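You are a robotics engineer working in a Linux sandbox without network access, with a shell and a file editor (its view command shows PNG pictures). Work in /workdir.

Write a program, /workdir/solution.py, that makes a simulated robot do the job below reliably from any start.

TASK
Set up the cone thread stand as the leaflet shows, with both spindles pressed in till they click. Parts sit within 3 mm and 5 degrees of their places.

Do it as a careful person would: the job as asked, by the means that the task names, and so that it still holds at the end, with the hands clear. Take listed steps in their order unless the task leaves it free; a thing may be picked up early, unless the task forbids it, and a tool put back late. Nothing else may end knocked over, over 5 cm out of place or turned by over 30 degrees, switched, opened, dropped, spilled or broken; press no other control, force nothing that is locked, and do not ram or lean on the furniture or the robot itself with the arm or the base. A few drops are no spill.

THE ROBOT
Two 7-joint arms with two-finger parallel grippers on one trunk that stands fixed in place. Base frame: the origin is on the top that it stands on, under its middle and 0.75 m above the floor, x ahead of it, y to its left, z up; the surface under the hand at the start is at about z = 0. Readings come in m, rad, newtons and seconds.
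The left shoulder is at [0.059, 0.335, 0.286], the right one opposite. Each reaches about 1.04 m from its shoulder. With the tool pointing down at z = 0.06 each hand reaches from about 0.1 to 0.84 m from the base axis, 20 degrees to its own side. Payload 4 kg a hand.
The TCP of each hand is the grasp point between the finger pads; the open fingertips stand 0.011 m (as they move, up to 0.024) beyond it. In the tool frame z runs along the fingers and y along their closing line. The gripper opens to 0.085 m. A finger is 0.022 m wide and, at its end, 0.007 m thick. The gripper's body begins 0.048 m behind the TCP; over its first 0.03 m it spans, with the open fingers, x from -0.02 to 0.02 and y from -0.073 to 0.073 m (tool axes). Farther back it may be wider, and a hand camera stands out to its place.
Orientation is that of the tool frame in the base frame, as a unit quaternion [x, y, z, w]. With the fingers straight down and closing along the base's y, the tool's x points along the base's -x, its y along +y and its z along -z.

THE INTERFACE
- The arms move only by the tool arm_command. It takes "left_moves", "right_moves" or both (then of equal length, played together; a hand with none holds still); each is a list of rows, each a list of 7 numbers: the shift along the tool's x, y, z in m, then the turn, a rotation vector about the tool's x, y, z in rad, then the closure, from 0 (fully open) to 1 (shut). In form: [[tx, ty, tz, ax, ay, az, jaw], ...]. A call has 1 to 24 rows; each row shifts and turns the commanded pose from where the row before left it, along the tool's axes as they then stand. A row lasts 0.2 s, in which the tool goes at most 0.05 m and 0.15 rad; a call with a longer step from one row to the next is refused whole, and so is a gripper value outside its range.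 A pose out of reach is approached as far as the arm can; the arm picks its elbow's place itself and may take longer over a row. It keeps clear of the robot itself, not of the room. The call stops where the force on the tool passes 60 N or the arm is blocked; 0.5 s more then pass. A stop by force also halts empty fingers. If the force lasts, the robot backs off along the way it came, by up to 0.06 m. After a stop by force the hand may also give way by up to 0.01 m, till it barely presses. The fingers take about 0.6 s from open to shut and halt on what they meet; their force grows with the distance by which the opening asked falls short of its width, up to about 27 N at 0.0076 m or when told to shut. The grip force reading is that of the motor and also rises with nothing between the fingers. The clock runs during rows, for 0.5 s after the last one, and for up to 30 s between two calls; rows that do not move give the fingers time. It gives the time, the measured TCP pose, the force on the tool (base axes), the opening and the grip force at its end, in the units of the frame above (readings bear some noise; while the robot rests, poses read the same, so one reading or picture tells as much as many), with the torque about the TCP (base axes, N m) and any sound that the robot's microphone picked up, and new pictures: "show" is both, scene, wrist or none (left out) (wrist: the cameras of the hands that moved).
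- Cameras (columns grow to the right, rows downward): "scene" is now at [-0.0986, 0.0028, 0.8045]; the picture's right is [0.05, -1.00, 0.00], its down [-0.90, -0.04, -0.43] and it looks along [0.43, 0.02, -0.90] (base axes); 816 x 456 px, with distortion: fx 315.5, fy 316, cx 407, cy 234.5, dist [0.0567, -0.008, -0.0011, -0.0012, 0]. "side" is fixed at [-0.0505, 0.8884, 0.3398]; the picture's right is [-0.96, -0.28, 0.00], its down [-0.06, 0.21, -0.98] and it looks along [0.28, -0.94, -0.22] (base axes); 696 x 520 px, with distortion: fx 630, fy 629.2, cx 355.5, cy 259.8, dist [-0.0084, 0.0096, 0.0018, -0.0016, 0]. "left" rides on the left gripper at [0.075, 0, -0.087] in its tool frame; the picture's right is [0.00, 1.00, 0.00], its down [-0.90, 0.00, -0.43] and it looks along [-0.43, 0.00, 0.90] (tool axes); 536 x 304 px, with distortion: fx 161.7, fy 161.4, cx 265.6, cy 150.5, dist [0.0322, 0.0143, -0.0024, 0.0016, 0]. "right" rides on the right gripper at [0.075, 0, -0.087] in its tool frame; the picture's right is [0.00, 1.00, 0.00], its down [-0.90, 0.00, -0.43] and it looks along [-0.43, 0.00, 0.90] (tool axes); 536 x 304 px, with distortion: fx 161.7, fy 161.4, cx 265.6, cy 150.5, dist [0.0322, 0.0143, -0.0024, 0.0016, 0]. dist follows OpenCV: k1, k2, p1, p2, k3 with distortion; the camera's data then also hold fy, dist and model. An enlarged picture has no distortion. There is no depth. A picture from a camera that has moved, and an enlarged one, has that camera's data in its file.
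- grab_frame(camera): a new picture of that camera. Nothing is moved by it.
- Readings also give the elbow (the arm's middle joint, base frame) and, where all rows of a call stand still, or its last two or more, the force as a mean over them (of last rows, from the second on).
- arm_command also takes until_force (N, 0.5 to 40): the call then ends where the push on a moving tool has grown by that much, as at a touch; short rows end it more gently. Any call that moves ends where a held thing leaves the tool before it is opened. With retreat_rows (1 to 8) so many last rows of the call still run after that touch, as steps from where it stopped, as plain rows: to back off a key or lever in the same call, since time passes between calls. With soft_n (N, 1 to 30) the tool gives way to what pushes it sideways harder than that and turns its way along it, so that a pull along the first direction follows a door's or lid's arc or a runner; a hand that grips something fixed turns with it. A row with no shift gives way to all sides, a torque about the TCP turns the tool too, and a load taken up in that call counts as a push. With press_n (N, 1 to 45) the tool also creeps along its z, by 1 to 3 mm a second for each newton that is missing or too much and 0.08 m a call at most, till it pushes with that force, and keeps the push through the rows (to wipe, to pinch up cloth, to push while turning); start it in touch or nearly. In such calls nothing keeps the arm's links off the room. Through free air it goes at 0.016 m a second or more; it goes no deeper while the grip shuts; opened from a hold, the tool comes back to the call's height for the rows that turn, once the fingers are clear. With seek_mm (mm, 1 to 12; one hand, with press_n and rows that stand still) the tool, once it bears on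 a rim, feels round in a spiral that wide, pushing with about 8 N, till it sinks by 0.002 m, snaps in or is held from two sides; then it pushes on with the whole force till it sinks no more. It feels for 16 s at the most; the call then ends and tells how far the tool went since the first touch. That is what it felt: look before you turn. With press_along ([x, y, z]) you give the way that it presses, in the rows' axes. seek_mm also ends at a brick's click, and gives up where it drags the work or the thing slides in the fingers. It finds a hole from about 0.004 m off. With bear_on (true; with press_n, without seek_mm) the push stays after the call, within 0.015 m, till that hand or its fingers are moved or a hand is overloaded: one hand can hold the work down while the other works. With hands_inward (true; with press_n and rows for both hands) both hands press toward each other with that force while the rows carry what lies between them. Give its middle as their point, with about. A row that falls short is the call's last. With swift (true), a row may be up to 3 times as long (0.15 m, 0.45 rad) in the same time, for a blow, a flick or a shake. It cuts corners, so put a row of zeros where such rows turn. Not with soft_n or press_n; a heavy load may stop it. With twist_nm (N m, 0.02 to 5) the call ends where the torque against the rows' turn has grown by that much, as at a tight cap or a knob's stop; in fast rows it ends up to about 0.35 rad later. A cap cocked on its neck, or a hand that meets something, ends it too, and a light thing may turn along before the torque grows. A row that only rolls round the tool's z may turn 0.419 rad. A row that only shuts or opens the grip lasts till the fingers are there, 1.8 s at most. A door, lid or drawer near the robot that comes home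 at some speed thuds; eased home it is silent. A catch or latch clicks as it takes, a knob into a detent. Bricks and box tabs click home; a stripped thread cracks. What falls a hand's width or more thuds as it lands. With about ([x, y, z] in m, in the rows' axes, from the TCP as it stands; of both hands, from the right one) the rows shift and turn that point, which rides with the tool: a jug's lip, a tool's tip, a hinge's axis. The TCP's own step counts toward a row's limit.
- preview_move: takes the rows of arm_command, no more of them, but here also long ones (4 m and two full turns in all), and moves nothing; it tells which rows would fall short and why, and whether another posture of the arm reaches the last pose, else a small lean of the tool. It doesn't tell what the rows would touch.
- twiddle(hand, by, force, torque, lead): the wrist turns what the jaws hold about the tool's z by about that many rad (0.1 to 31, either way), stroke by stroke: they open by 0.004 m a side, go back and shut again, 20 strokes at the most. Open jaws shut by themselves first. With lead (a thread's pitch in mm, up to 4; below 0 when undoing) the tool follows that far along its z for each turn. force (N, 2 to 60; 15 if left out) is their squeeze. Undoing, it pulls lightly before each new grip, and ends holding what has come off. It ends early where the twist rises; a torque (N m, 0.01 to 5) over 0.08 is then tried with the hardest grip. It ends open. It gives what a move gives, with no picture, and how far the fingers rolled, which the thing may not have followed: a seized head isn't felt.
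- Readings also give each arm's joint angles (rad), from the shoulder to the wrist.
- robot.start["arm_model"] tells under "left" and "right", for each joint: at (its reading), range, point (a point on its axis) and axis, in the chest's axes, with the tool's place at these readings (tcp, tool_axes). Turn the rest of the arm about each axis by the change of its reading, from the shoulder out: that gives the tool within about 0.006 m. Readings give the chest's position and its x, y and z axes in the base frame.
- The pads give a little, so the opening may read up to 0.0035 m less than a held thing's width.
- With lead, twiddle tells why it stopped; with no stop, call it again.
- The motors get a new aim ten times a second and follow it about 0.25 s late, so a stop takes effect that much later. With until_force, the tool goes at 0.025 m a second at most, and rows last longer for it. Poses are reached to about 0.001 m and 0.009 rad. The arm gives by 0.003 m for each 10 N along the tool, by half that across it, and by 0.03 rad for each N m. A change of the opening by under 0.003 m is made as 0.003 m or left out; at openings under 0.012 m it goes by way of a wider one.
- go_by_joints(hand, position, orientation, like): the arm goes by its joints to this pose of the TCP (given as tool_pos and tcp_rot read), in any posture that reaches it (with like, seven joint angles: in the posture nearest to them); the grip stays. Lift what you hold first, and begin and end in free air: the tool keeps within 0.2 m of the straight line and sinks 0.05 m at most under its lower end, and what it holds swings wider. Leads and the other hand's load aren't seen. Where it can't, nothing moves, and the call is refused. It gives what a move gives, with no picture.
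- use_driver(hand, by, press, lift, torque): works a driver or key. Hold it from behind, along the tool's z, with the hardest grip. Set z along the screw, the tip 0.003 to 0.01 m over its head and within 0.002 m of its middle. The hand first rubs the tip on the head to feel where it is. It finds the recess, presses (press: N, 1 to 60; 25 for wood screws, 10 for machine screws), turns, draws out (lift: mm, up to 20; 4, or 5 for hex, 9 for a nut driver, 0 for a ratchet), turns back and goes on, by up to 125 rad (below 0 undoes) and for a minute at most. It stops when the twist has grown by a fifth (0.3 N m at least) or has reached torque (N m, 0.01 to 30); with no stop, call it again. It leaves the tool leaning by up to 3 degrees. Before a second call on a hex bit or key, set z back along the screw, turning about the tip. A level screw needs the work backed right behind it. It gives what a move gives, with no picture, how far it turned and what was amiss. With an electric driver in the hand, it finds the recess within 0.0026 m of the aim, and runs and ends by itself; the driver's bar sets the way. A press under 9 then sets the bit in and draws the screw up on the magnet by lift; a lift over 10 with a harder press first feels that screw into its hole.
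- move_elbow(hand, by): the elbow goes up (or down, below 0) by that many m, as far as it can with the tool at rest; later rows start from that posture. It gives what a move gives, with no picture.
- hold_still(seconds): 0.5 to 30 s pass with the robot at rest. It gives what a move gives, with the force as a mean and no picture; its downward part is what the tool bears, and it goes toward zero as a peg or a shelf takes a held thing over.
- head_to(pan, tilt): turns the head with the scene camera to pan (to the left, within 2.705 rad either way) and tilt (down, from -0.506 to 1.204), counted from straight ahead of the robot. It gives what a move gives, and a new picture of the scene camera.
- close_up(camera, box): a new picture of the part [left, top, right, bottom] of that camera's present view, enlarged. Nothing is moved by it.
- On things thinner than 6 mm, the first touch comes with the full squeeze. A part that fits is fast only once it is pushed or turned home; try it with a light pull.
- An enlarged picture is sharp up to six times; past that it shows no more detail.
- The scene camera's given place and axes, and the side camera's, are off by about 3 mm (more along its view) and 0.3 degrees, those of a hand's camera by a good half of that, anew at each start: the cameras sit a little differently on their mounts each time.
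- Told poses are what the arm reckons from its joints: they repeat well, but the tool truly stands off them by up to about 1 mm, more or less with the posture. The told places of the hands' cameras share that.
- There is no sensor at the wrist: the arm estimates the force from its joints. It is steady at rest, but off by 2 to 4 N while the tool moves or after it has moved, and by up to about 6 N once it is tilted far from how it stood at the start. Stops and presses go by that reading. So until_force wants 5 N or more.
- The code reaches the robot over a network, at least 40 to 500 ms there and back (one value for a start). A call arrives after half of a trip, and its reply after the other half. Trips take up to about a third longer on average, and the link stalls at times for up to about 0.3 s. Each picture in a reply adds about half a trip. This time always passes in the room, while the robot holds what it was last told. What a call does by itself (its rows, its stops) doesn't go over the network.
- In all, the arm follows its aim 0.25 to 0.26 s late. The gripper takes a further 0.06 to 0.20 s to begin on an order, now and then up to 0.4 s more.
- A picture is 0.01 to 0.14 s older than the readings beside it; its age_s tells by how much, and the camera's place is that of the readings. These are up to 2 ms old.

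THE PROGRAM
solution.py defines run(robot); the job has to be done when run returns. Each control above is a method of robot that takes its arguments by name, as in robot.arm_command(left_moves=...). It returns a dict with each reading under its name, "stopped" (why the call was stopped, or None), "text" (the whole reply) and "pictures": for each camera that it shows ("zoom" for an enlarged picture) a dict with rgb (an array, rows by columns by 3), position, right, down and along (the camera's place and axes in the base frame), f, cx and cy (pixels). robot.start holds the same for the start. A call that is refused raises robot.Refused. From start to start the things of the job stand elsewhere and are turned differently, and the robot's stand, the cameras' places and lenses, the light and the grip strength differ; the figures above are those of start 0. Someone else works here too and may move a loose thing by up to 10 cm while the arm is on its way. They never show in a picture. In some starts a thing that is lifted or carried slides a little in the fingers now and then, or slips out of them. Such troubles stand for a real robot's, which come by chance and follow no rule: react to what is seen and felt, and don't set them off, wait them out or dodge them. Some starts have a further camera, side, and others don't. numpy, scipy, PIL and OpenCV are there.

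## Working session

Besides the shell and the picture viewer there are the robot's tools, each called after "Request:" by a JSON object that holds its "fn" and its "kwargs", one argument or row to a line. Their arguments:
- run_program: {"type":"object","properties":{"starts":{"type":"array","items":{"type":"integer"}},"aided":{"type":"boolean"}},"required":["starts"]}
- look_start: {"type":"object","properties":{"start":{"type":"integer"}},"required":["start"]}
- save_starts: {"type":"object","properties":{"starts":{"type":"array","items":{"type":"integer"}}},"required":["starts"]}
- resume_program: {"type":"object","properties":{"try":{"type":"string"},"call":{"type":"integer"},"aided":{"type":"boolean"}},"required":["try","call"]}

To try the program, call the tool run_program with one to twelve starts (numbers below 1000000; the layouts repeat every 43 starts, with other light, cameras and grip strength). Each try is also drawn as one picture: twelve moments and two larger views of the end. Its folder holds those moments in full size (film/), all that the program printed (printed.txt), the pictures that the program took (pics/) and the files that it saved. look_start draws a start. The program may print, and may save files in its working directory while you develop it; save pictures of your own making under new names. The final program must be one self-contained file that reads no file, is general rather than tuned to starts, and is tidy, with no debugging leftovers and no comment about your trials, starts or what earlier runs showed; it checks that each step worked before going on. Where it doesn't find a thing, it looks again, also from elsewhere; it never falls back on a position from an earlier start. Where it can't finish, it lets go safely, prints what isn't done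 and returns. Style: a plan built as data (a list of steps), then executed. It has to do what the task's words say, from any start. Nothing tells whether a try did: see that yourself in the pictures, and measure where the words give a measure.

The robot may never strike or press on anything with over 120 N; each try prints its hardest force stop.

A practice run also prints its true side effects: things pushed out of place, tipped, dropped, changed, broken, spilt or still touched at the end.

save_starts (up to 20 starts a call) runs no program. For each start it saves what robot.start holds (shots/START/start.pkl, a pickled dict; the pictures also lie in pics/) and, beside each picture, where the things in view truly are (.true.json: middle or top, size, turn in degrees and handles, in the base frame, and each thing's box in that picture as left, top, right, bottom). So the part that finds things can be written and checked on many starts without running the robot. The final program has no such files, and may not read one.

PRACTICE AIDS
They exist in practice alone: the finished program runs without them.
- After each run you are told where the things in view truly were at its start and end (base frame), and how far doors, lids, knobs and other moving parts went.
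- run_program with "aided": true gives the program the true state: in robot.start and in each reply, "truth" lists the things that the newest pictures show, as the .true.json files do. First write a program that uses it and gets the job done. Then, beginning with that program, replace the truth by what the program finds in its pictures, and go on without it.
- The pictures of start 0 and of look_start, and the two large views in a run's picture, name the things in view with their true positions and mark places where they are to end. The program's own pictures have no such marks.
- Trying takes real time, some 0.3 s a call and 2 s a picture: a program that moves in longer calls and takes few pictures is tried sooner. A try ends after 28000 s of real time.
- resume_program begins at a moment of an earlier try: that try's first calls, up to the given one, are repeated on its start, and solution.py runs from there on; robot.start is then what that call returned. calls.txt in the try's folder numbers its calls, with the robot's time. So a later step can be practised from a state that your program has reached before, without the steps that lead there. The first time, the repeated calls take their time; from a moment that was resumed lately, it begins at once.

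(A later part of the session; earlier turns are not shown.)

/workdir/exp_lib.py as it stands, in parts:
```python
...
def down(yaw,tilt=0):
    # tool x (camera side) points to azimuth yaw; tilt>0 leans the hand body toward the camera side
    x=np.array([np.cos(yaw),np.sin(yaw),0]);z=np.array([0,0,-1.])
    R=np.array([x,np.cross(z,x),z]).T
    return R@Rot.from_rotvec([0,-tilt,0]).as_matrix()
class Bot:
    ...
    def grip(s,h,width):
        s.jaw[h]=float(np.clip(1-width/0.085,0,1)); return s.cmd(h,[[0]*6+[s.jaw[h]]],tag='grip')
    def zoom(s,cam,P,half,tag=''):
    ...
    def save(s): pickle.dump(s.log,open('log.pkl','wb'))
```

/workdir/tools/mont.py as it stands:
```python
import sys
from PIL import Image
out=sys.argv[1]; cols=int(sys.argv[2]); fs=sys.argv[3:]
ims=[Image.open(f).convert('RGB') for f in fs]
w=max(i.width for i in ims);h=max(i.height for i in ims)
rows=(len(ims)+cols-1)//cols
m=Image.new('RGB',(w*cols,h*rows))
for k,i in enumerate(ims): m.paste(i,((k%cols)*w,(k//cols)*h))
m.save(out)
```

View /tmp/m1.png

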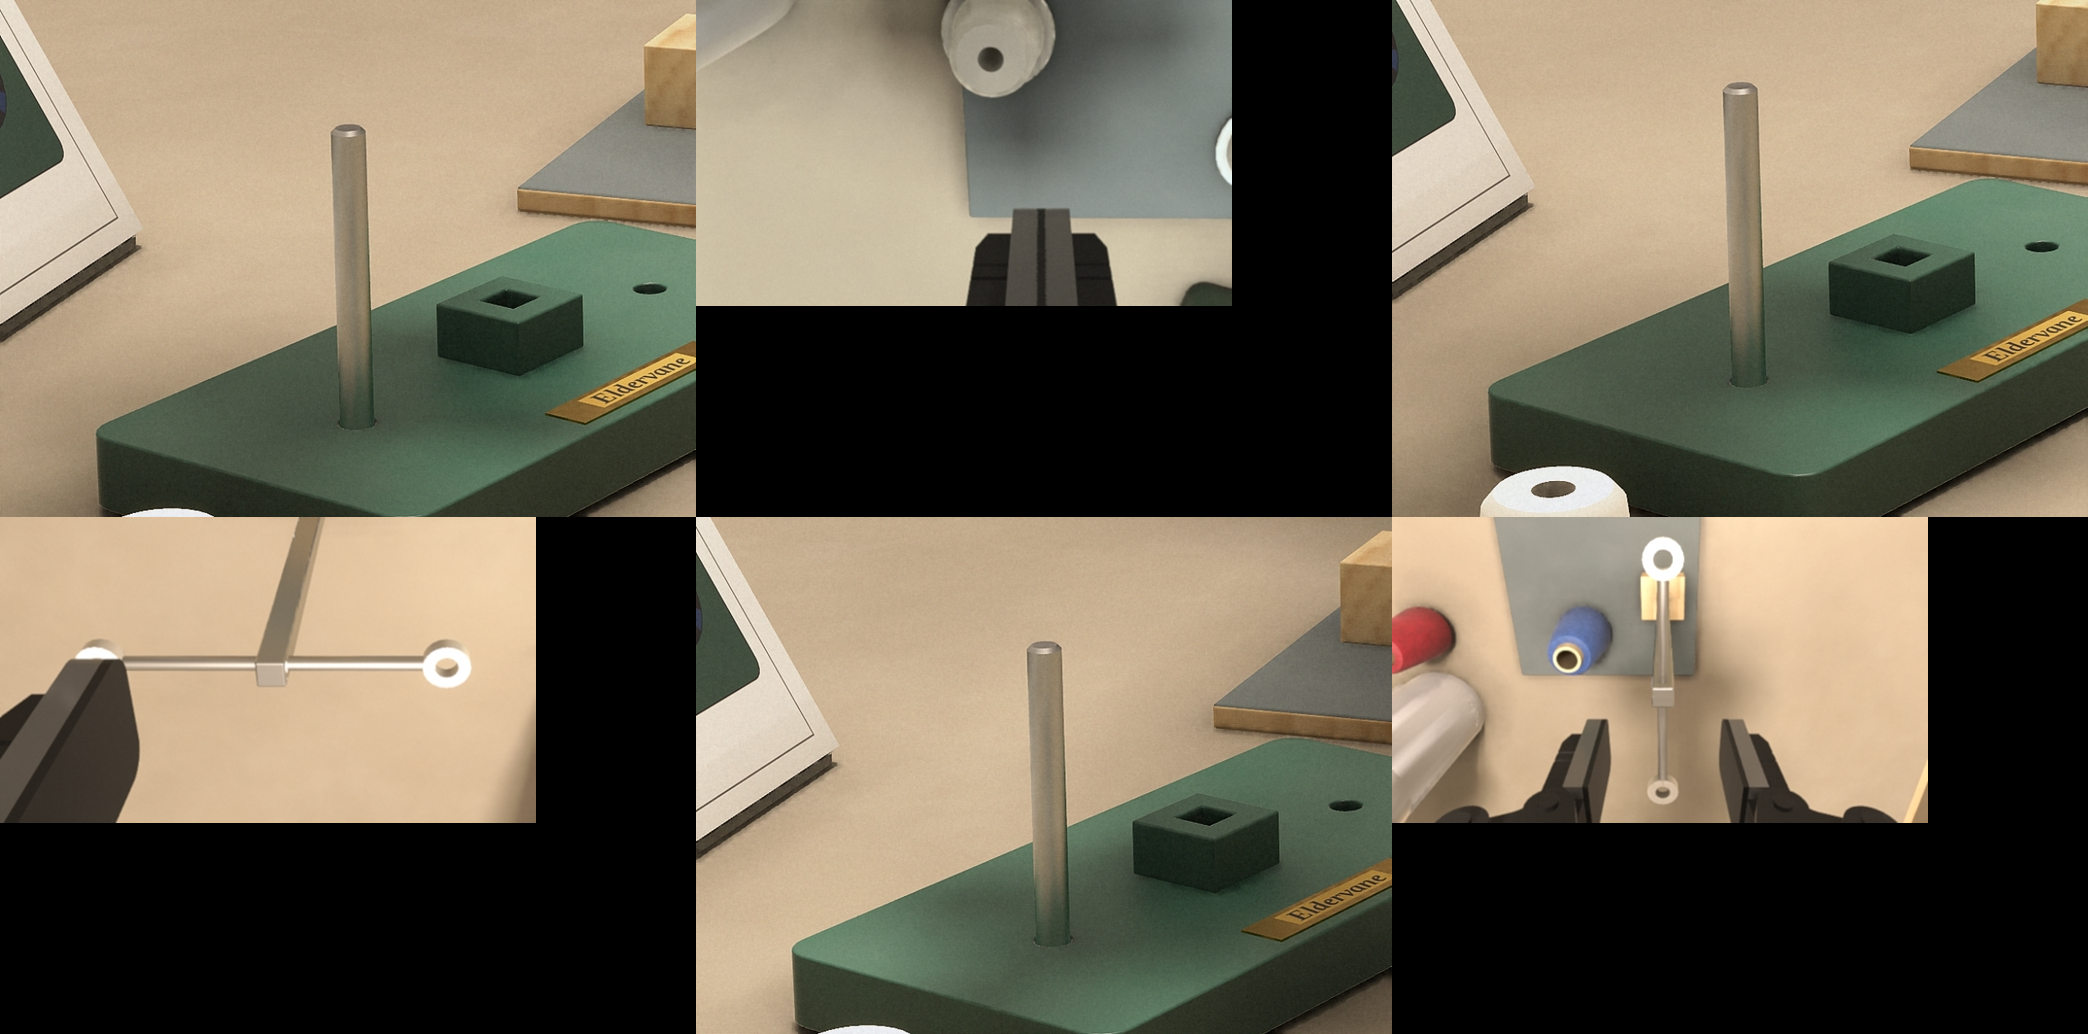

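```bash
cd /workdir
mkdir -p src; cat > src/a_geometry.py <<'E'
import itertools
from dataclasses import dataclass, field

import cv2
import numpy as np
from scipy.spatial.transform import Rotation

HANDS = ("left", "right")
UP = np.array([0.0, 0.0, 1.0])
MM = 0.001
DEG = np.pi / 180


# ---------------------------------------------------------------- geometry

def unit(v):
    v = np.asarray(v, float)
    return v / np.maximum(np.linalg.norm(v, axis=-1, keepdims=True), 1e-12)


def frame(position=(0, 0, 0), turn=(0, 0, 0)):
    """A pose (4 x 4) from a position and a rotation vector."""
    pose = np.eye(4)
    pose[:3, :3] = Rotation.from_rotvec(turn).as_matrix()
    pose[:3, 3] = position
    return pose


def spun(yaw):
    return frame(turn=yaw * UP)


def inverse(pose):
    back = np.eye(4)
    back[:3, :3] = pose[:3, :3].T
    back[:3, 3] = -pose[:3, 3] @ pose[:3, :3]
    return back


def carry(pose, points):
    """Points given in a pose's own axes, in the axes that the pose is given in."""
    return np.asarray(points) @ pose[:3, :3].T + pose[:3, 3]


def shifted(pose, by):
    return frame(by) @ pose


def turn_between(a, b):
    """The rotation vector, in a's axes, that turns pose a into pose b."""
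    return Rotation.from_matrix(a[:3, :3].T @ b[:3, :3]).as_rotvec()


def apart(a, b):
    """Distance and angle between two poses."""
    return np.linalg.norm(a[:3, 3] - b[:3, 3]), np.linalg.norm(turn_between(a, b))


def blend(a, b, share):
    pose = a @ frame(turn=share * turn_between(a, b))
    pose[:3, 3] += share * (b[:3, 3] - a[:3, 3])
    return pose


def lean_of(pose):
    return float(np.arccos(np.clip(pose[2, 2], -1, 1)))


def yaw_of(pose):
    return float(np.arctan2(pose[1, 0], pose[0, 0]))


def circle(count):
    return np.arange(count) * 2 * np.pi / count
E
cat > src/d_chain.py <<'E'


# ---------------------------------------------------------------- arm kinematics

class Chain:
    """Forward and inverse kinematics of one arm, for many postures at once."""

    def __init__(self, model, chest):
        self.at = np.array(model["at"])
        self.low, self.high = np.array(model["range"]).T
        self.points = carry(chest, model["point"])
        self.axes = unit(np.array(model["axis"]) @ chest[:3, :3].T)
        tool = frame(model["tcp"], Rotation.from_matrix(np.array(model["tool_axes"]).T).as_rotvec())
        self.tool = chest @ tool
        self.shoulder = self.points[1]

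    def forward(self, joints):
        """Each joint's point and axis, and the tool's pose, for rows of joint angles."""
        angles = np.atleast_2d(joints) - self.at
        turn = np.tile(np.eye(3), (len(angles), 1, 1))
        shift = np.zeros((len(angles), 3))
        points, axes = [], []
        for angle, point, axis in zip(angles.T, self.points, self.axes):
            points.append(turn @ point + shift)
            axes.append(turn @ axis)
            cross = np.cross(np.eye(3), axis)
            angle = angle[:, None, None]
            turn = turn @ (np.eye(3) + np.sin(angle) * cross + (1 - np.cos(angle)) * (cross @ cross))
            shift = points[-1] - turn @ point
        tools = np.tile(np.eye(4), (len(angles), 1, 1))
        tools[:, :3, :3] = turn @ self.tool[:3, :3]
        tools[:, :3, 3] = turn @ self.tool[:3, 3] + shift
        return np.stack(points, 1), np.stack(axes, 1), tools

    def solve(self, tools, seeds, rounds=14):
        """Joint angles near the seeds that reach the tool poses, and which of them do."""
        joints = np.array(seeds, float)
        for _ in range(rounds):
            points, axes, now = self.forward(joints)
            turn = Rotation.from_matrix(tools[:, :3, :3] @ now[:, :3, :3].transpose(0, 2, 1)).as_rotvec()
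            error = np.concatenate([tools[:, :3, 3] - now[:, :3, 3], 0.3 * turn], 1)
            if np.abs(error).max() < 1e-4:
                break
            slope = np.concatenate([np.cross(axes, now[:, None, :3, 3] - points), 0.3 * axes], 2)
            normal = slope.transpose(0, 2, 1) @ slope + 1e-4 * np.eye(6)
            step = (slope @ np.linalg.solve(normal, error[..., None]))[..., 0]
            joints += step / np.maximum(1, np.abs(step).max(1, keepdims=True) / 0.6)
        return joints, np.abs(error).max(1) < MM

    def margin(self, joints):
        """How far the joint that is nearest to its end is from it."""
        return np.minimum(joints - self.low, self.high - joints).min(-1)
E
cat > /tmp/k.py <<'E'
exec(open('src/a_geometry.py').read());exec(open('src/d_chain.py').read())
import pickle
st=pickle.load(open('shots/0/start.pkl','rb'))
np.set_printoptions(precision=4,suppress=True,linewidth=150)
for h in HANDS:
    c=Chain(st['arm_model'][h],frame(st['chest position']))
    p,a,t=c.forward(np.zeros(7));print(p[0],a[0],t[0],sep='\n')
c=Chain(st['arm_model']['left'],frame(st['chest position']))
print(c.forward([-1.105, 0.391, -1.264, 1.307, 0.375, 1.7, 3.058])[2])
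E
python3 /tmp/k.py
```

```text
[[0.0601 0.3299 0.1576]
 [0.0601 0.3352 0.2859]
 [0.0601 0.3417 0.4963]
 [0.0601 0.3353 0.7067]
 [0.0601 0.3289 0.9151]
 [0.0601 0.3287 1.021 ]
 [0.0601 0.3285 1.1885]]
[[ 0.      0.     -1.    ]
 [ 0.      1.      0.    ]
 [-0.     -0.      1.    ]
 [ 0.0001  1.     -0.    ]
 [-0.     -0.      1.    ]
 [ 0.0001  1.      0.    ]
 [ 0.0001  0.      1.    ]]
[[-1.     -0.0002  0.0001  0.0601]
 [ 0.0002 -1.      0.      0.3286]
 [ 0.0001  0.      1.      1.3305]
 [ 0.      0.      0.      1.    ]]
[[ 0.0601 -0.3301  0.1576]
 [ 0.0601 -0.3355  0.2859]
 [ 0.0601 -0.3418  0.4963]
 [ 0.0601 -0.3355  0.7067]
 [ 0.0601 -0.3291  0.9151]
 [ 0.0601 -0.3289  1.021 ]
 [ 0.0601 -0.3287  1.1884]]
[[ 0.      0.      1.    ]
 [ 0.0001  1.      0.    ]
 [ 0.     -0.0001 -1.    ]
 [ 0.      1.     -0.    ]
 [ 0.0001 -0.0001 -1.    ]
 [ 0.0001  1.     -0.0001]
 [ 0.     -0.0001 -1.    ]]
[[-1.     -0.0001 -0.      0.0601]
 [ 0.0001 -1.      0.0001 -0.3286]
 [-0.      0.0001  1.      1.3305]
 [ 0.      0.      0.      1.    ]]
[[[-1.      0.001   0.001   0.4308]
  [ 0.001   1.     -0.0002  0.4398]
  [-0.001  -0.0002 -1.      0.4109]
  [ 0.      0.      0.      1.    ]]]
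```

```bash
cd /workdir; cat >> src/d_chain.py <<'E'

    def postures(self, tools, swivel, flip):
        """First guesses for the joints: the elbow up and swung by swivel, the wrist flipped or not."""
        points, axes, rest = (each[0] for each in self.forward(np.zeros(7)))
        upper, fore, hand = np.diff([*points[1::2, 2], rest[2, 3]])
        line = tools[:, :3, 3] - hand * tools[:, :3, 2] - self.shoulder
        reach = np.clip(np.linalg.norm(line, axis=1, keepdims=True), upper - fore + 0.01, upper + fore - 0.001)
        line = unit(line)
        side = unit(np.cross(UP, line))
        bulge = np.cos(swivel)[:, None] * np.cross(line, side) + np.sin(swivel)[:, None] * side
        along = (upper ** 2 - fore ** 2 + reach ** 2) / (2 * reach)
        first = (along * line + np.sqrt(upper ** 2 - along ** 2) * bulge) / upper
        second = (reach * line - upper * first) / fore
        hinge = unit(np.cross(first, second))
        arm = np.stack([np.cross(hinge, first), hinge, first], 2)
        forearm = np.stack([np.cross(hinge, second), hinge, second], 2)
        wrist = forearm.transpose(0, 2, 1) @ tools[:, :3, :3] @ rest[:3, :3].T
        elbow = np.arccos(np.clip((first * second).sum(1, keepdims=True), -1, 1))
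        behind = (first[:, :2] * line[:, :2]).sum(1) < 0
        joints = np.hstack([self.ball_joint(arm, behind), elbow, self.ball_joint(wrist, flip)])
        joints[:, ::2] *= np.sign(axes[::2, 2])
        return joints

    @staticmethod
    def ball_joint(turns, flip):
        """The roll, bend and roll that make up each turn."""
        sign = np.where(flip, -1.0, 1.0)
        return np.stack([np.arctan2(sign * turns[:, 1, 2], sign * turns[:, 0, 2]),
                         sign * np.arccos(np.clip(turns[:, 2, 2], -1, 1)),
                         np.arctan2(sign * turns[:, 2, 1], -sign * turns[:, 2, 0])], 1)
E
cat > exp3.py <<'E'
def run(robot):
    b=Bot(robot)
    try: go(b,robot)
    finally: b.save()
def go(b,robot):
    np.set_printoptions(precision=3,suppress=True,linewidth=150)
    st=robot.start
    ch={h:Chain(st['arm_model'][h],frame(st['chest position'])) for h in HANDS}
    def J(h,p,R,sw=0.,flip=False):
        T=np.eye(4);T[:3,:3]=R;T[:3,3]=p
        q0=ch[h].postures(T[None],np.array([sw]),np.array([flip]));q,ok=ch[h].solve(T[None],q0);q=q[0]
        qa=np.array(b.last[h+'_joint angles']);t0=b.last['t']
        path=ch[h].forward(np.linspace(qa,q,30))[2][:,:3,3]
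        try:
            b.last=robot.go_by_joints(hand=h,position=list(map(float,p)),orientation=list(map(float,Rot.from_matrix(R).as_quat())),like=list(map(float,q)))
        except robot.Refused as e: print('refused',e);return
        qb=np.array(b.last[h+'_joint angles'])
        print(h,ok,'q',q,'err',qb-q,'maxdq %.2f'%np.abs(q-qa).max(),'len %.2f'%np.linalg.norm(np.diff(path,axis=0),axis=1).sum(),'sink %.3f'%(min(path[0,2],path[-1,2])-path[:,2].min()),'dt %.1f'%(b.last['t']-t0),np.array(b.last[h+'_tool_pos'])-p,b.last['stopped'])
    def Q(h): print('   q',b.last[h+'_joint angles'])
    L,Rr=HANDS
    J(Rr,[0.38,-0.45,0.36],down(0))
    print(b.last['text'][-400:])
    J(L,[0.3,0.1,0.36],down(0))
    J(L,[0.3,0.1,0.36],down(0),0.5)
    b.go(L,[0.3,0.1,0.2]);Q(L)
    b.go(L,[0.3,0.1,0.36]);Q(L)
    J(L,[0.3,0.1,0.36],down(0),-0.5)
    b.go(L,[0.3,0.1,0.2]);Q(L)
    b.go(L,[0.3,0.1,0.36]);Q(L)
    J(L,[0.3,0.1,0.36],down(0),0,True)
    J(L,[0.3,0.1,0.36],down(2.5),0,False)
    J(L,[0.3,0.1,0.36],down(-2.5),0,False)
    J(L,[0.35,0.4,0.30],down(0.286-np.pi))
    b.zoom('side',[0.35,0.4,0.40],0.14,'hand x')
    J(L,[0.3,0.3,0.16],down(0.286-np.pi))
    b.zoom('side',[0.3,0.3,0.26],0.14,'hand x')
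    J(L,[0.3,0.3,0.16],down(0.286-np.pi/2))
    b.zoom('side',[0.3,0.3,0.26],0.14,'hand y')
    b.grip(L,0)
    b.zoom('side',[0.3,0.3,0.26],0.14,'hand y')
    b.grip(L,0.085)
    J(L,[0.3,0.3,0.3],down(0))
    J(L,[0.2,-0.15,0.25],down(0,0.3))
    J(L,[0.2,0.5,0.25],down(0,0.6))
    J(L,[0.176,0.29,0.16],down(0,0.4))
    b.go(L,[0.176,0.29,0.08]);Q(L)
    J(L,[0.3,0.5,0.3],down(0))
    b.zoom('side',[0.254,-0.159,0.05],0.06,'cone')
    b.zoom('side',[0.069,-0.235,0.04],0.06,'cone')
    b.zoom('side',[0.176,0.29,0.027],0.04,'holder')
E
cat src/a_geometry.py src/d_chain.py exp_lib.py exp3.py > solution.py
```

```text
(no output)
```

Request:
{"fn": "run_program", "kwargs": {
  "starts": [0]
}}

```text
start 0: the program ran to its end; ended at 215 s after 29 calls; force stops 0; side effects: none; picture: runs/007_start0/film.png
truly, at the start (base frame, m): thread stand base middle [0.286, 0.059, 0.017], turned -107.0 degrees; cone holder middle [0.176, 0.29, 0.027], turned 155.0 degrees; thread cone middle [0.069, -0.235, 0.043], turned 147.0 degrees; cone holder middle [0.288, 0.242, 0.027], turned -79.0 degrees; thread cone middle [0.254, -0.159, 0.051], turned -34.0 degrees; guide mast middle [0.315, -0.195, 0.121], turned -90.0 degrees; spindle middle [0.31, 0.335, 0.051], turned -90.0 degrees; spindle middle [0.31, 0.285, 0.051], turned -90.0 degrees; thread stand leaflet middle [0.533, 0.166, 0.133], turned -89.0 degrees; thread cone board middle [0.255, -0.195, 0.017], turned -90.0 degrees; spindle board middle [0.255, 0.285, 0.012], turned -90.0 degrees
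truly, at the end (base frame, m): thread stand base middle [0.286, 0.059, 0.017], turned -107.0 degrees; cone holder middle [0.176, 0.29, 0.027], turned 155.0 degrees; thread cone middle [0.069, -0.235, 0.043], turned 147.0 degrees; cone holder middle [0.288, 0.242, 0.027], turned -79.0 degrees; thread cone middle [0.254, -0.159, 0.051], turned -34.0 degrees; guide mast middle [0.315, -0.195, 0.121], turned -89.0 degrees; spindle middle [0.31, 0.335, 0.051], turned -90.0 degrees; spindle middle [0.31, 0.285, 0.051], turned -90.0 degrees; doll quilt middle [0.384, 0.514, 0.021], its own corners [[0.357, 0.55, 0.001], [0.293, 0.418, 0.013], [0.444, 0.426, 0.001], [0.398, 0.603, 0.005]], 28% lying open; spindle board middle [0.255, 0.285, 0.012], turned -90.0 degrees
lse] q [-0.02  -0.274 -1.263  1.717 -0.14   1.65   4.28 ] err [ 0.163  0.356  0.595 -0.094  0.191 -0.196 -1.315] maxdq 3.17 len 0.41 sink 0.000 dt 12.8 [0. 0. 0.] None
left [False] q [ 1.939 -0.211  0.408  1.549 -0.301  1.613 -9.798] err [-2.054  1.096 -2.485  0.069 -2.033 -3.538  7.334] maxdq 12.76 len 0.12 sink 0.000 dt 16.4 [ 0.    -0.001  0.   ] None
left [False] q [-5.874 -0.538  1.927  2.539 -0.405  1.086  8.095] err [ 4.319  0.679 -3.358 -0.678  0.548  0.178 -5.163] maxdq 10.56 len 0.60 sink 0.002 dt 16.3 [-0.    -0.001 -0.   ] None
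zoom 0 hand x side [  0.   0. 289. 210.] 1516.9
left [False] q [-1.637 -0.349 -0.716  9.107 -0.099 -5.043  2.633] err [ 0.719  0.599 -0.481 -6.793  0.441  5.806 -0.301] maxdq 7.25 len 0.77 sink 0.025 dt 2.5 [ 0.  0. -0.] None
zoom 1 hand x side [ 17.  65. 372. 331.] 1220.6
left [False] q [-0.694  0.173  2.937  7.51  -1.493 -4.643 -7.603] err [ 2.692 -0.461 -1.232 -5.143 -1.237  3.863  5.158] maxdq 9.94 len 0.62 sink 0.023 dt 15.3 [ 0.     0.    -0.001] None
zoom 2 hand y side [ 17.  65. 372. 331.] 1220.6
grip left 132.2 [0.3002, 0.3, 0.1594] [0.8, -0.6, -0.001, -0.001] F [-0.3, 0.0, 0.3] w 0.0 22.2  []
zoom 3 hand y side [ 17.  65. 372. 331.] 1220.6
grip left 133.8 [0.3001, 0.2999, 0.1594] [0.8, -0.6, -0.001, -0.001] F [0.0, 0.0, 0.1] w 0.0852 0.0  []
left [False] q [-0.437  2.037 -4.482  4.166  3.823  2.318  4.627] err [-1.127 -2.562  3.457 -2.18  -4.268 -0.854 -3.973] maxdq 7.07 len 0.58 sink 0.148 dt 11.6 [-0.  0.  0.] None
left [False] q [ 3.234  5.326 -2.397  1.814  0.147 -0.527  6.767] err [-1.724 -4.68   3.111 -0.512  2.366 -1.023 -4.404] maxdq 6.11 len 0.80 sink 0.132 dt 13.6 [ 0.  0. -0.] None
left [False] q [-2.687  0.235  3.699  3.227  0.181  1.8   -6.275] err [ 3.012  0.149 -2.615 -1.246 -3.235 -3.21   3.907] maxdq 8.64 len 0.51 sink 0.040 dt 30.6 [0. 0. 0.] None
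left [False] q [-1.53   2.489 -2.151  7.121  2.239 -2.719  0.09 ] err [ 1.422 -2.334  1.847 -4.739 -2.277  3.721 -0.268] maxdq 5.29 len 0.52 sink 0.078 dt 13.9 [-0. -0. -0.] None
 left 204.4 [0.1755, 0.2905, 0.0799] [0.98, 0.002, -0.2, 0.001] F [-0.9, -0.5, -1.1] w 0.0852 0.2  []
   q [-0.047, 0.433, -0.262, 2.494, 0.042, 0.623, -0.257]
left [False] q [-2.266  0.391  2.246  1.826 -0.805  1.934 -5.607] err [ 3.203 -0.101 -0.33   0.099  3.664 -3.26   3.525] maxdq 5.35 len 0.35 sink 0.000 dt 10.2 [-0.  0.  0.] None
zoom 4 cone side [313. 253. 403. 320.] 4855.4
zoom 5 cone side [423. 256. 511. 321.] 4969.8
zoom 6 holder side [263. 376. 360. 449.] 4459.8
```

```bash
cd /workdir; cat runs/007_start0/printed.txt | cut -c1-220 | head -24
```

```text
right [False] q [-1.231  0.382  1.802  1.423 -0.899  2.682 -5.956] err [ 2.133 -0.153 -0.235  0.221  3.807 -4.179  3.5  ] maxdq 8.38 len 0.32 sink 0.006 dt 17.3 [ 0.    -0.     0.001] None
rot: [1.0, 0.002, 0.002, -0.001]
right_wrist_force: [-1.8, -0.2, -0.2]
right_torque: [0.15, -0.2, -0.06]
right_grip_width: 0.0852
right_gripper_force: 0.0
right_joint angles: [0.902, 0.229, 1.567, 1.644, 2.908, -1.497, -2.456]
right_elbow: [0.132, -0.257, 0.6939]
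chest position: [0.0001, -0.0001, 0.2859]
chest axes: [[1.0, 0.0, 0.0], [0.0, 1.0, 0.0], [0.0, 0.0, 1.0]]
head pan, tilt: [0.045, 1.124]
left [False] q [ 1.018  1.713 -4.523  1.951  2.957  3.678 11.347] err [-2.252 -2.116  3.071 -0.333 -0.22  -5.251 -8.417] maxdq 8.86 len 0.23 sink 0.012 dt 9.4 [-0.     0.    -0.001] None
left [False] q [ 1.029  2.091 -4.854  1.772  3.264  4.022  5.42 ] err [-2.488 -2.932  3.826 -0.156 -4.013 -2.093 -5.115] maxdq 5.59 len 0.55 sink 0.000 dt 16.6 [ 0. -0. -0.] None
 left 44.8 [0.2987, 0.0999, 0.2] [1.0, -0.001, 0.002, -0.002] F [-0.9, -1.0, 1.0] w 0.0852 0.1  []
   q [-1.433, -0.939, -1.297, 1.998, -0.888, 1.52, 0.365]
 left 46.5 [0.3004, 0.1002, 0.3601] [1.0, -0.002, 0.001, -0.001] F [-0.8, -0.9, -0.1] w 0.0852 0.0  []
   q [-1.372, -0.71, -1.155, 1.614, -0.658, 1.801, 0.155]
left [False] q [ 0.879  1.283 -4.005  2.165  2.616  3.095 10.99 ] err [-2.116 -1.676  2.534 -0.551  0.135 -4.664 -8.072] maxdq 10.84 len 0.12 sink 0.000 dt 17.9 [ 0.  0. -0.] None
 left 65.7 [0.2996, 0.0999, 0.2] [1.0, -0.001, -0.001, 0.0] F [-0.3, -0.4, 0.2] w 0.0852 0.1  []
   q [-1.461, -0.473, -1.803, 1.995, 2.618, -1.093, 3.035]
 left 67.3 [0.2997, 0.0998, 0.361] [1.0, 0.0, 0.002, 0.002] F [-1.0, -0.2, -0.6] w 0.0852 0.0  []
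   q [-1.223, -0.304, -1.573, 1.613, 2.836, -1.525, 2.806]
refused it found no way there; nothing moved
left [False] q [-0.02  -0.274 -1.263  1.717 -0.14   1.65   4.28 ] err [ 0.163  0.356  0.595 -0.094  0.191 -0.196 -1.315] maxdq 3.17 len 0.41 sink 0.000 dt 12.8 [0. 0. 0.] None
```

```bash
cd /workdir; sed -i '/^def unit/d' exp_lib.py; P=runs/007_start0/pics; python3 tools/mont.py /tmp/m1.png 3 $(ls $P/*zoom.png | sed -n '2,7p'); python3 - <<'E'
s=open('exp3.py').read()
i=s.index("    J(Rr,[0.38");
s=s[:i]+'''    J(Rr,[0.38,-0.45,0.36],down(0))
    J(L,[0.3,0.1,0.36],down(0))
    J(L,[0.3,0.1,0.36],down(0),0.5)
    b.go(L,[0.3,0.1,0.2]);Q(L)
    b.go(L,[0.3,0.1,0.36]);Q(L)
    J(L,[0.3,0.1,0.36],down(0),-0.5)
    b.go(L,[0.3,0.1,0.2]);Q(L)
    b.go(L,[0.3,0.1,0.36]);Q(L)
    J(L,[0.3,0.1,0.36],down(0))
    b.go(L,[0.35,0.45,0.30],down(1.5));Q(L)
    b.go(L,[0.2,-0.15,0.25],down(0,0.3));Q(L)
    b.go(L,[0.3,0.1,0.36],down(0));Q(L)
    J(L,[0.3,0.1,0.36],down(0),0,True)
    J(L,[0.2,-0.15,0.25],down(0,0.3))
    J(L,[0.2,0.5,0.25],down(0,0.6))
'''
open('exp3.py','w').write(s)
E
cat src/a_geometry.py src/d_chain.py exp_lib.py exp3.py > solution.py
```

```text
(no output)
```

View /tmp/m1.png

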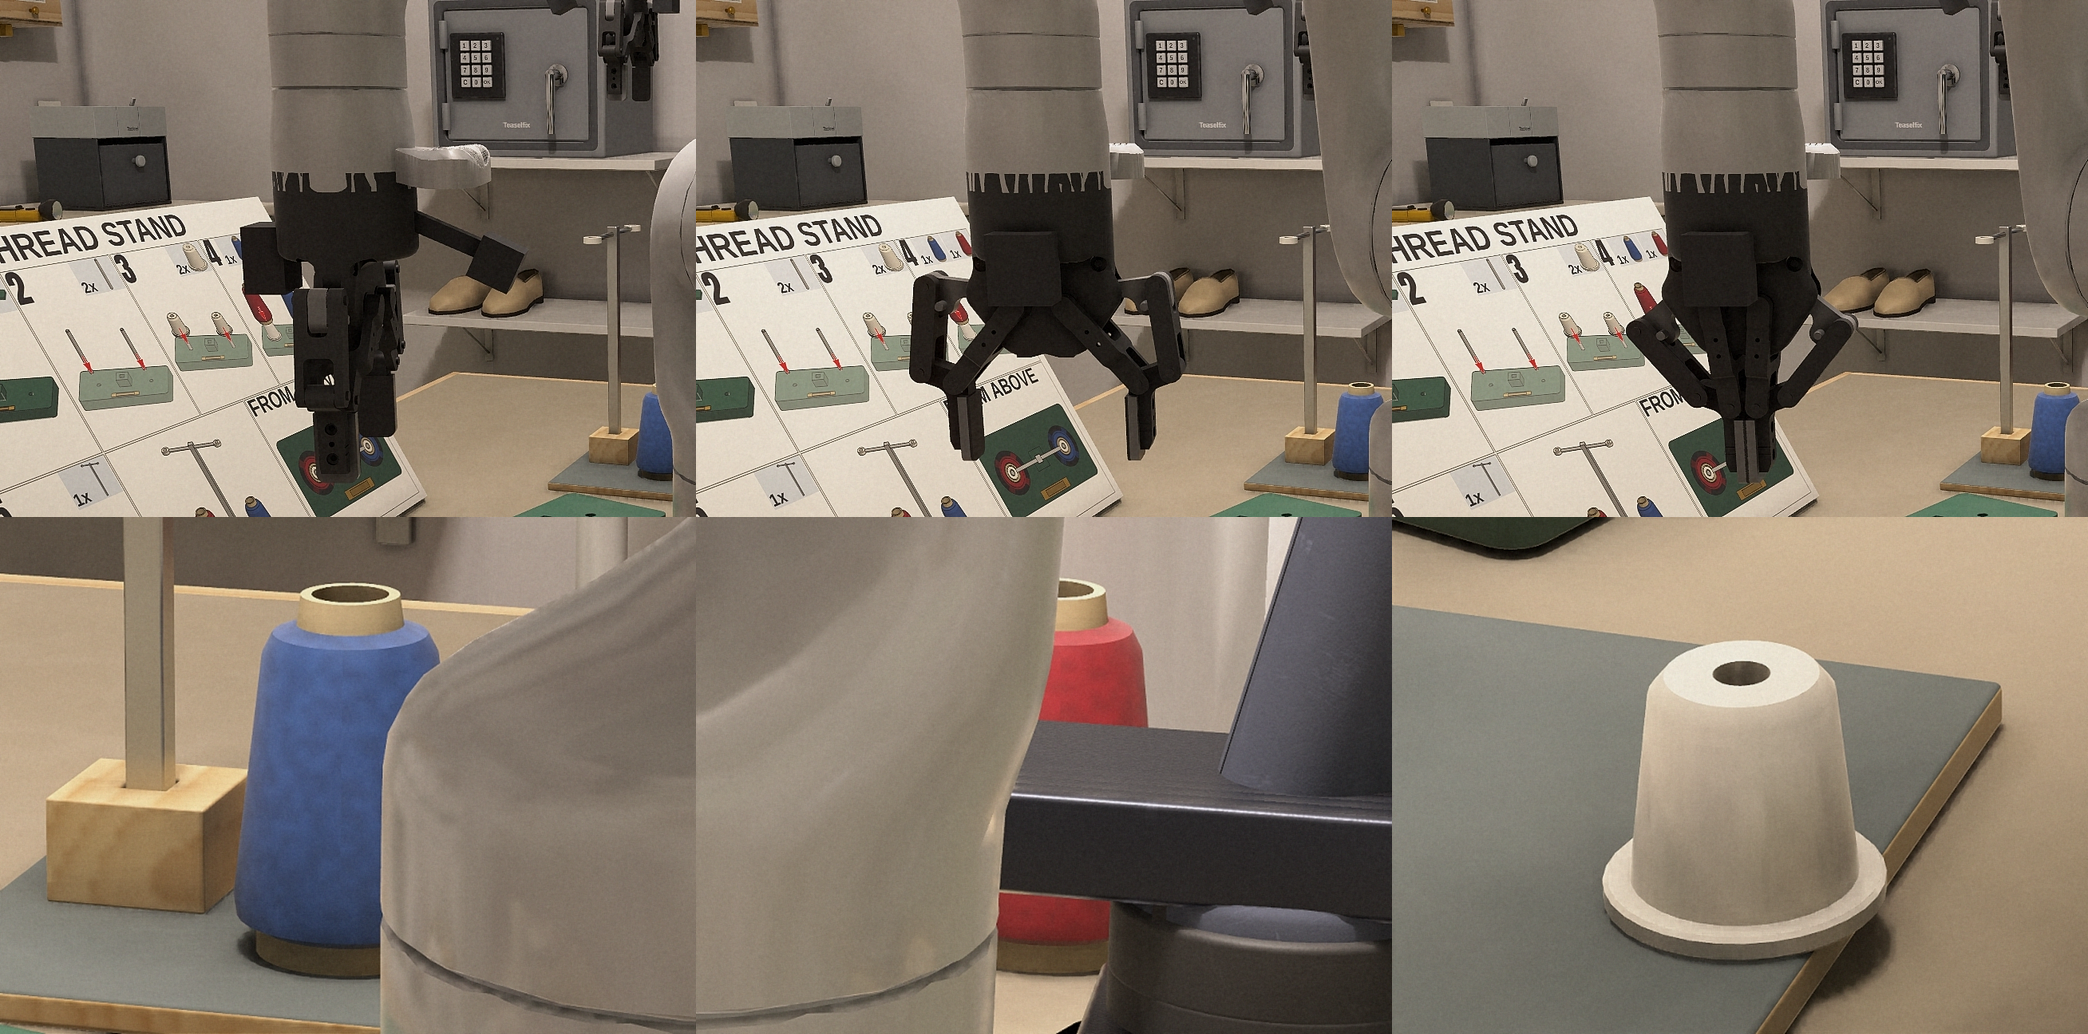

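Request:
{"fn": "run_program", "kwargs": {
  "starts": [0]
}}

```text
start 0: the program ran to its end; ended at 80 s after 15 calls; force stops 0; side effects: none; picture: runs/008_start0/film.png
truly, at the start (base frame, m): thread stand base middle [0.286, 0.059, 0.017], turned -107.0 degrees; cone holder middle [0.176, 0.29, 0.027], turned 155.0 degrees; thread cone middle [0.069, -0.235, 0.043], turned 147.0 degrees; cone holder middle [0.288, 0.242, 0.027], turned -79.0 degrees; thread cone middle [0.254, -0.159, 0.051], turned -34.0 degrees; guide mast middle [0.315, -0.195, 0.121], turned -90.0 degrees; spindle middle [0.31, 0.335, 0.051], turned -90.0 degrees; spindle middle [0.31, 0.285, 0.051], turned -90.0 degrees; thread stand leaflet middle [0.533, 0.166, 0.133], turned -89.0 degrees; thread cone board middle [0.255, -0.195, 0.017], turned -90.0 degrees; spindle board middle [0.255, 0.285, 0.012], turned -90.0 degrees
truly, at the end (base frame, m): thread stand base middle [0.286, 0.059, 0.017], turned -107.0 degrees; cone holder middle [0.176, 0.29, 0.027], turned 155.0 degrees; thread cone middle [0.069, -0.235, 0.043], turned 147.0 degrees; cone holder middle [0.288, 0.242, 0.027], turned -79.0 degrees; thread cone middle [0.254, -0.159, 0.051], turned -34.0 degrees; guide mast middle [0.315, -0.195, 0.121], turned -90.0 degrees; spindle middle [0.31, 0.335, 0.051], turned -90.0 degrees; spindle middle [0.31, 0.285, 0.051], turned -90.0 degrees; doll quilt middle [0.384, 0.514, 0.021], its own corners [[0.357, 0.55, 0.001], [0.293, 0.418, 0.013], [0.444, 0.426, 0.001], [0.398, 0.603, 0.005]], 28% lying open; spindle board middle [0.255, 0.285, 0.012], turned -90.0 degrees
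.07   0.009  1.617 -0.001  1.456  0.364] err [ 0.041  0.     0.045 -0.003 -0.004  0.005  0.001] maxdq 2.06 len 0.35 sink 0.000 dt 6.7 [-0.  0.  0.] None
left [ True] q [ 0.766  0.048  0.006  1.64  -0.     1.454 -0.76 ] err [-0.064  0.003 -0.067 -0.003  0.002  0.    -0.001] maxdq 3.25 len 0.16 sink 0.000 dt 10.0 [ 0. -0. -0.] None
left [ True] q [-0.38   0.351 -1.537  1.613  0.351  1.52  -1.174] err [ 0.003 -0.042  0.057 -0.002 -0.044 -0.014  0.055] maxdq 1.48 len 0.06 sink 0.028 dt 4.5 [0.    0.    0.001] None
 left 23.0 [0.2997, 0.0996, 0.1992] [1.0, -0.001, -0.002, -0.001] F [-0.9, -0.5, -0.4] w 0.0852 0.1  []
   q [-0.145, 0.469, -1.236, 1.993, 0.513, 1.049, -1.33]
 left 24.5 [0.2997, 0.1, 0.3609] [1.0, 0.0, 0.0, 0.001] F [0.4, 0.1, -0.9] w 0.0852 0.2  []
   q [-0.384, 0.3, -1.478, 1.613, 0.3, 1.503, -1.11]
left [ True] q [ 2.105  0.264  1.699  1.669 -0.263  1.51  -0.384] err [-0.002 -0.007 -0.015 -0.002  0.01  -0.002 -0.012] maxdq 3.18 len 0.15 sink 0.075 dt 8.8 [-0. -0.  0.] None
 left 34.8 [0.3001, 0.1001, 0.1996] [1.0, -0.002, -0.001, -0.003] F [-0.3, -0.4, 0.4] w 0.0852 0.1  []
   q [1.775, 0.426, 1.365, 2.047, -0.478, 1.059, -0.176]
 left 36.4 [0.2994, 0.1008, 0.3607] [1.0, -0.001, 0.001, 0.0] F [0.7, -0.1, -0.7] w 0.0852 0.0  []
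   q [2.126, 0.244, 1.695, 1.67, -0.241, 1.503, -0.41]
left [ True] q [ 0.766  0.048  0.006  1.64  -0.     1.454 -0.76 ] err [ 0.122 -0.003  0.135  0.001 -0.009  0.005  0.01 ] maxdq 1.69 len 0.05 sink 0.024 dt 4.9 [0. 0. 0.] None
 left 44.9 [0.3507, 0.449, 0.2989] [0.734, 0.68, 0.001, 0.002] F [-0.2, -0.3, -0.1] w 0.0852 0.1  []
   q [0.258, 0.021, 0.675, 1.871, -0.017, 1.251, -1.072]
 left 49.5 [0.2031, -0.1485, 0.2493] [0.989, 0.0, -0.15, 0.0] F [-0.1, -0.5, -0.2] w 0.0852 0.0  []
   q [1.072, 0.588, -0.072, 1.278, -0.237, 1.412, -1.079]
 left 52.4 [0.2985, 0.0981, 0.36] [1.0, 0.001, 0.002, 0.0] F [-1.5, 0.5, 1.0] w 0.0852 0.1  []
   q [0.817, 0.044, 0.049, 1.642, 0.002, 1.45, -0.771]
left [ True] q [ 0.767  0.048  0.005  1.64  -3.142 -1.454  2.38 ] err [-0.774  0.053 -0.853 -0.02   0.079 -0.002 -0.085] maxdq 3.15 len 1.11 sink 0.000 dt 12.3 [ 0.     0.001 -0.   ] None
left [ True] q [ 1.119  0.584  0.     1.282 -0.272  1.416 -1.058] err [-0.019 -0.001 -0.033  0.001  0.015 -0.006 -0.008] maxdq 3.35 len 1.18 sink 0.000 dt 10.4 [-0.  0.  0.] None
left [ True] q [-0.494  0.253  0.007  1.957  0.274  1.475  0.398] err [ 0.021 -0.002  0.031 -0.    -0.007 -0.002  0.01 ] maxdq 1.59 len 0.79 sink 0.013 dt 5.0 [-0.  0.  0.] None
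```

```bash
cd /workdir; cat runs/008_start0/printed.txt | cut -c1-220 | head -12
```

```text
right [ True] q [-0.355  0.07   0.009  1.617 -0.001  1.456  0.364] err [ 0.041  0.     0.045 -0.003 -0.004  0.005  0.001] maxdq 2.06 len 0.35 sink 0.000 dt 6.7 [-0.  0.  0.] None
left [ True] q [ 0.766  0.048  0.006  1.64  -0.     1.454 -0.76 ] err [-0.064  0.003 -0.067 -0.003  0.002  0.    -0.001] maxdq 3.25 len 0.16 sink 0.000 dt 10.0 [ 0. -0. -0.] None
left [ True] q [-0.38   0.351 -1.537  1.613  0.351  1.52  -1.174] err [ 0.003 -0.042  0.057 -0.002 -0.044 -0.014  0.055] maxdq 1.48 len 0.06 sink 0.028 dt 4.5 [0.    0.    0.001] None
 left 23.0 [0.2997, 0.0996, 0.1992] [1.0, -0.001, -0.002, -0.001] F [-0.9, -0.5, -0.4] w 0.0852 0.1  []
   q [-0.145, 0.469, -1.236, 1.993, 0.513, 1.049, -1.33]
 left 24.5 [0.2997, 0.1, 0.3609] [1.0, 0.0, 0.0, 0.001] F [0.4, 0.1, -0.9] w 0.0852 0.2  []
   q [-0.384, 0.3, -1.478, 1.613, 0.3, 1.503, -1.11]
left [ True] q [ 2.105  0.264  1.699  1.669 -0.263  1.51  -0.384] err [-0.002 -0.007 -0.015 -0.002  0.01  -0.002 -0.012] maxdq 3.18 len 0.15 sink 0.075 dt 8.8 [-0. -0.  0.] None
 left 34.8 [0.3001, 0.1001, 0.1996] [1.0, -0.002, -0.001, -0.003] F [-0.3, -0.4, 0.4] w 0.0852 0.1  []
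   q [1.775, 0.426, 1.365, 2.047, -0.478, 1.059, -0.176]
 left 36.4 [0.2994, 0.1008, 0.3607] [1.0, -0.001, 0.001, 0.0] F [0.7, -0.1, -0.7] w 0.0852 0.0  []
   q [2.126, 0.244, 1.695, 1.67, -0.241, 1.503, -0.41]
```

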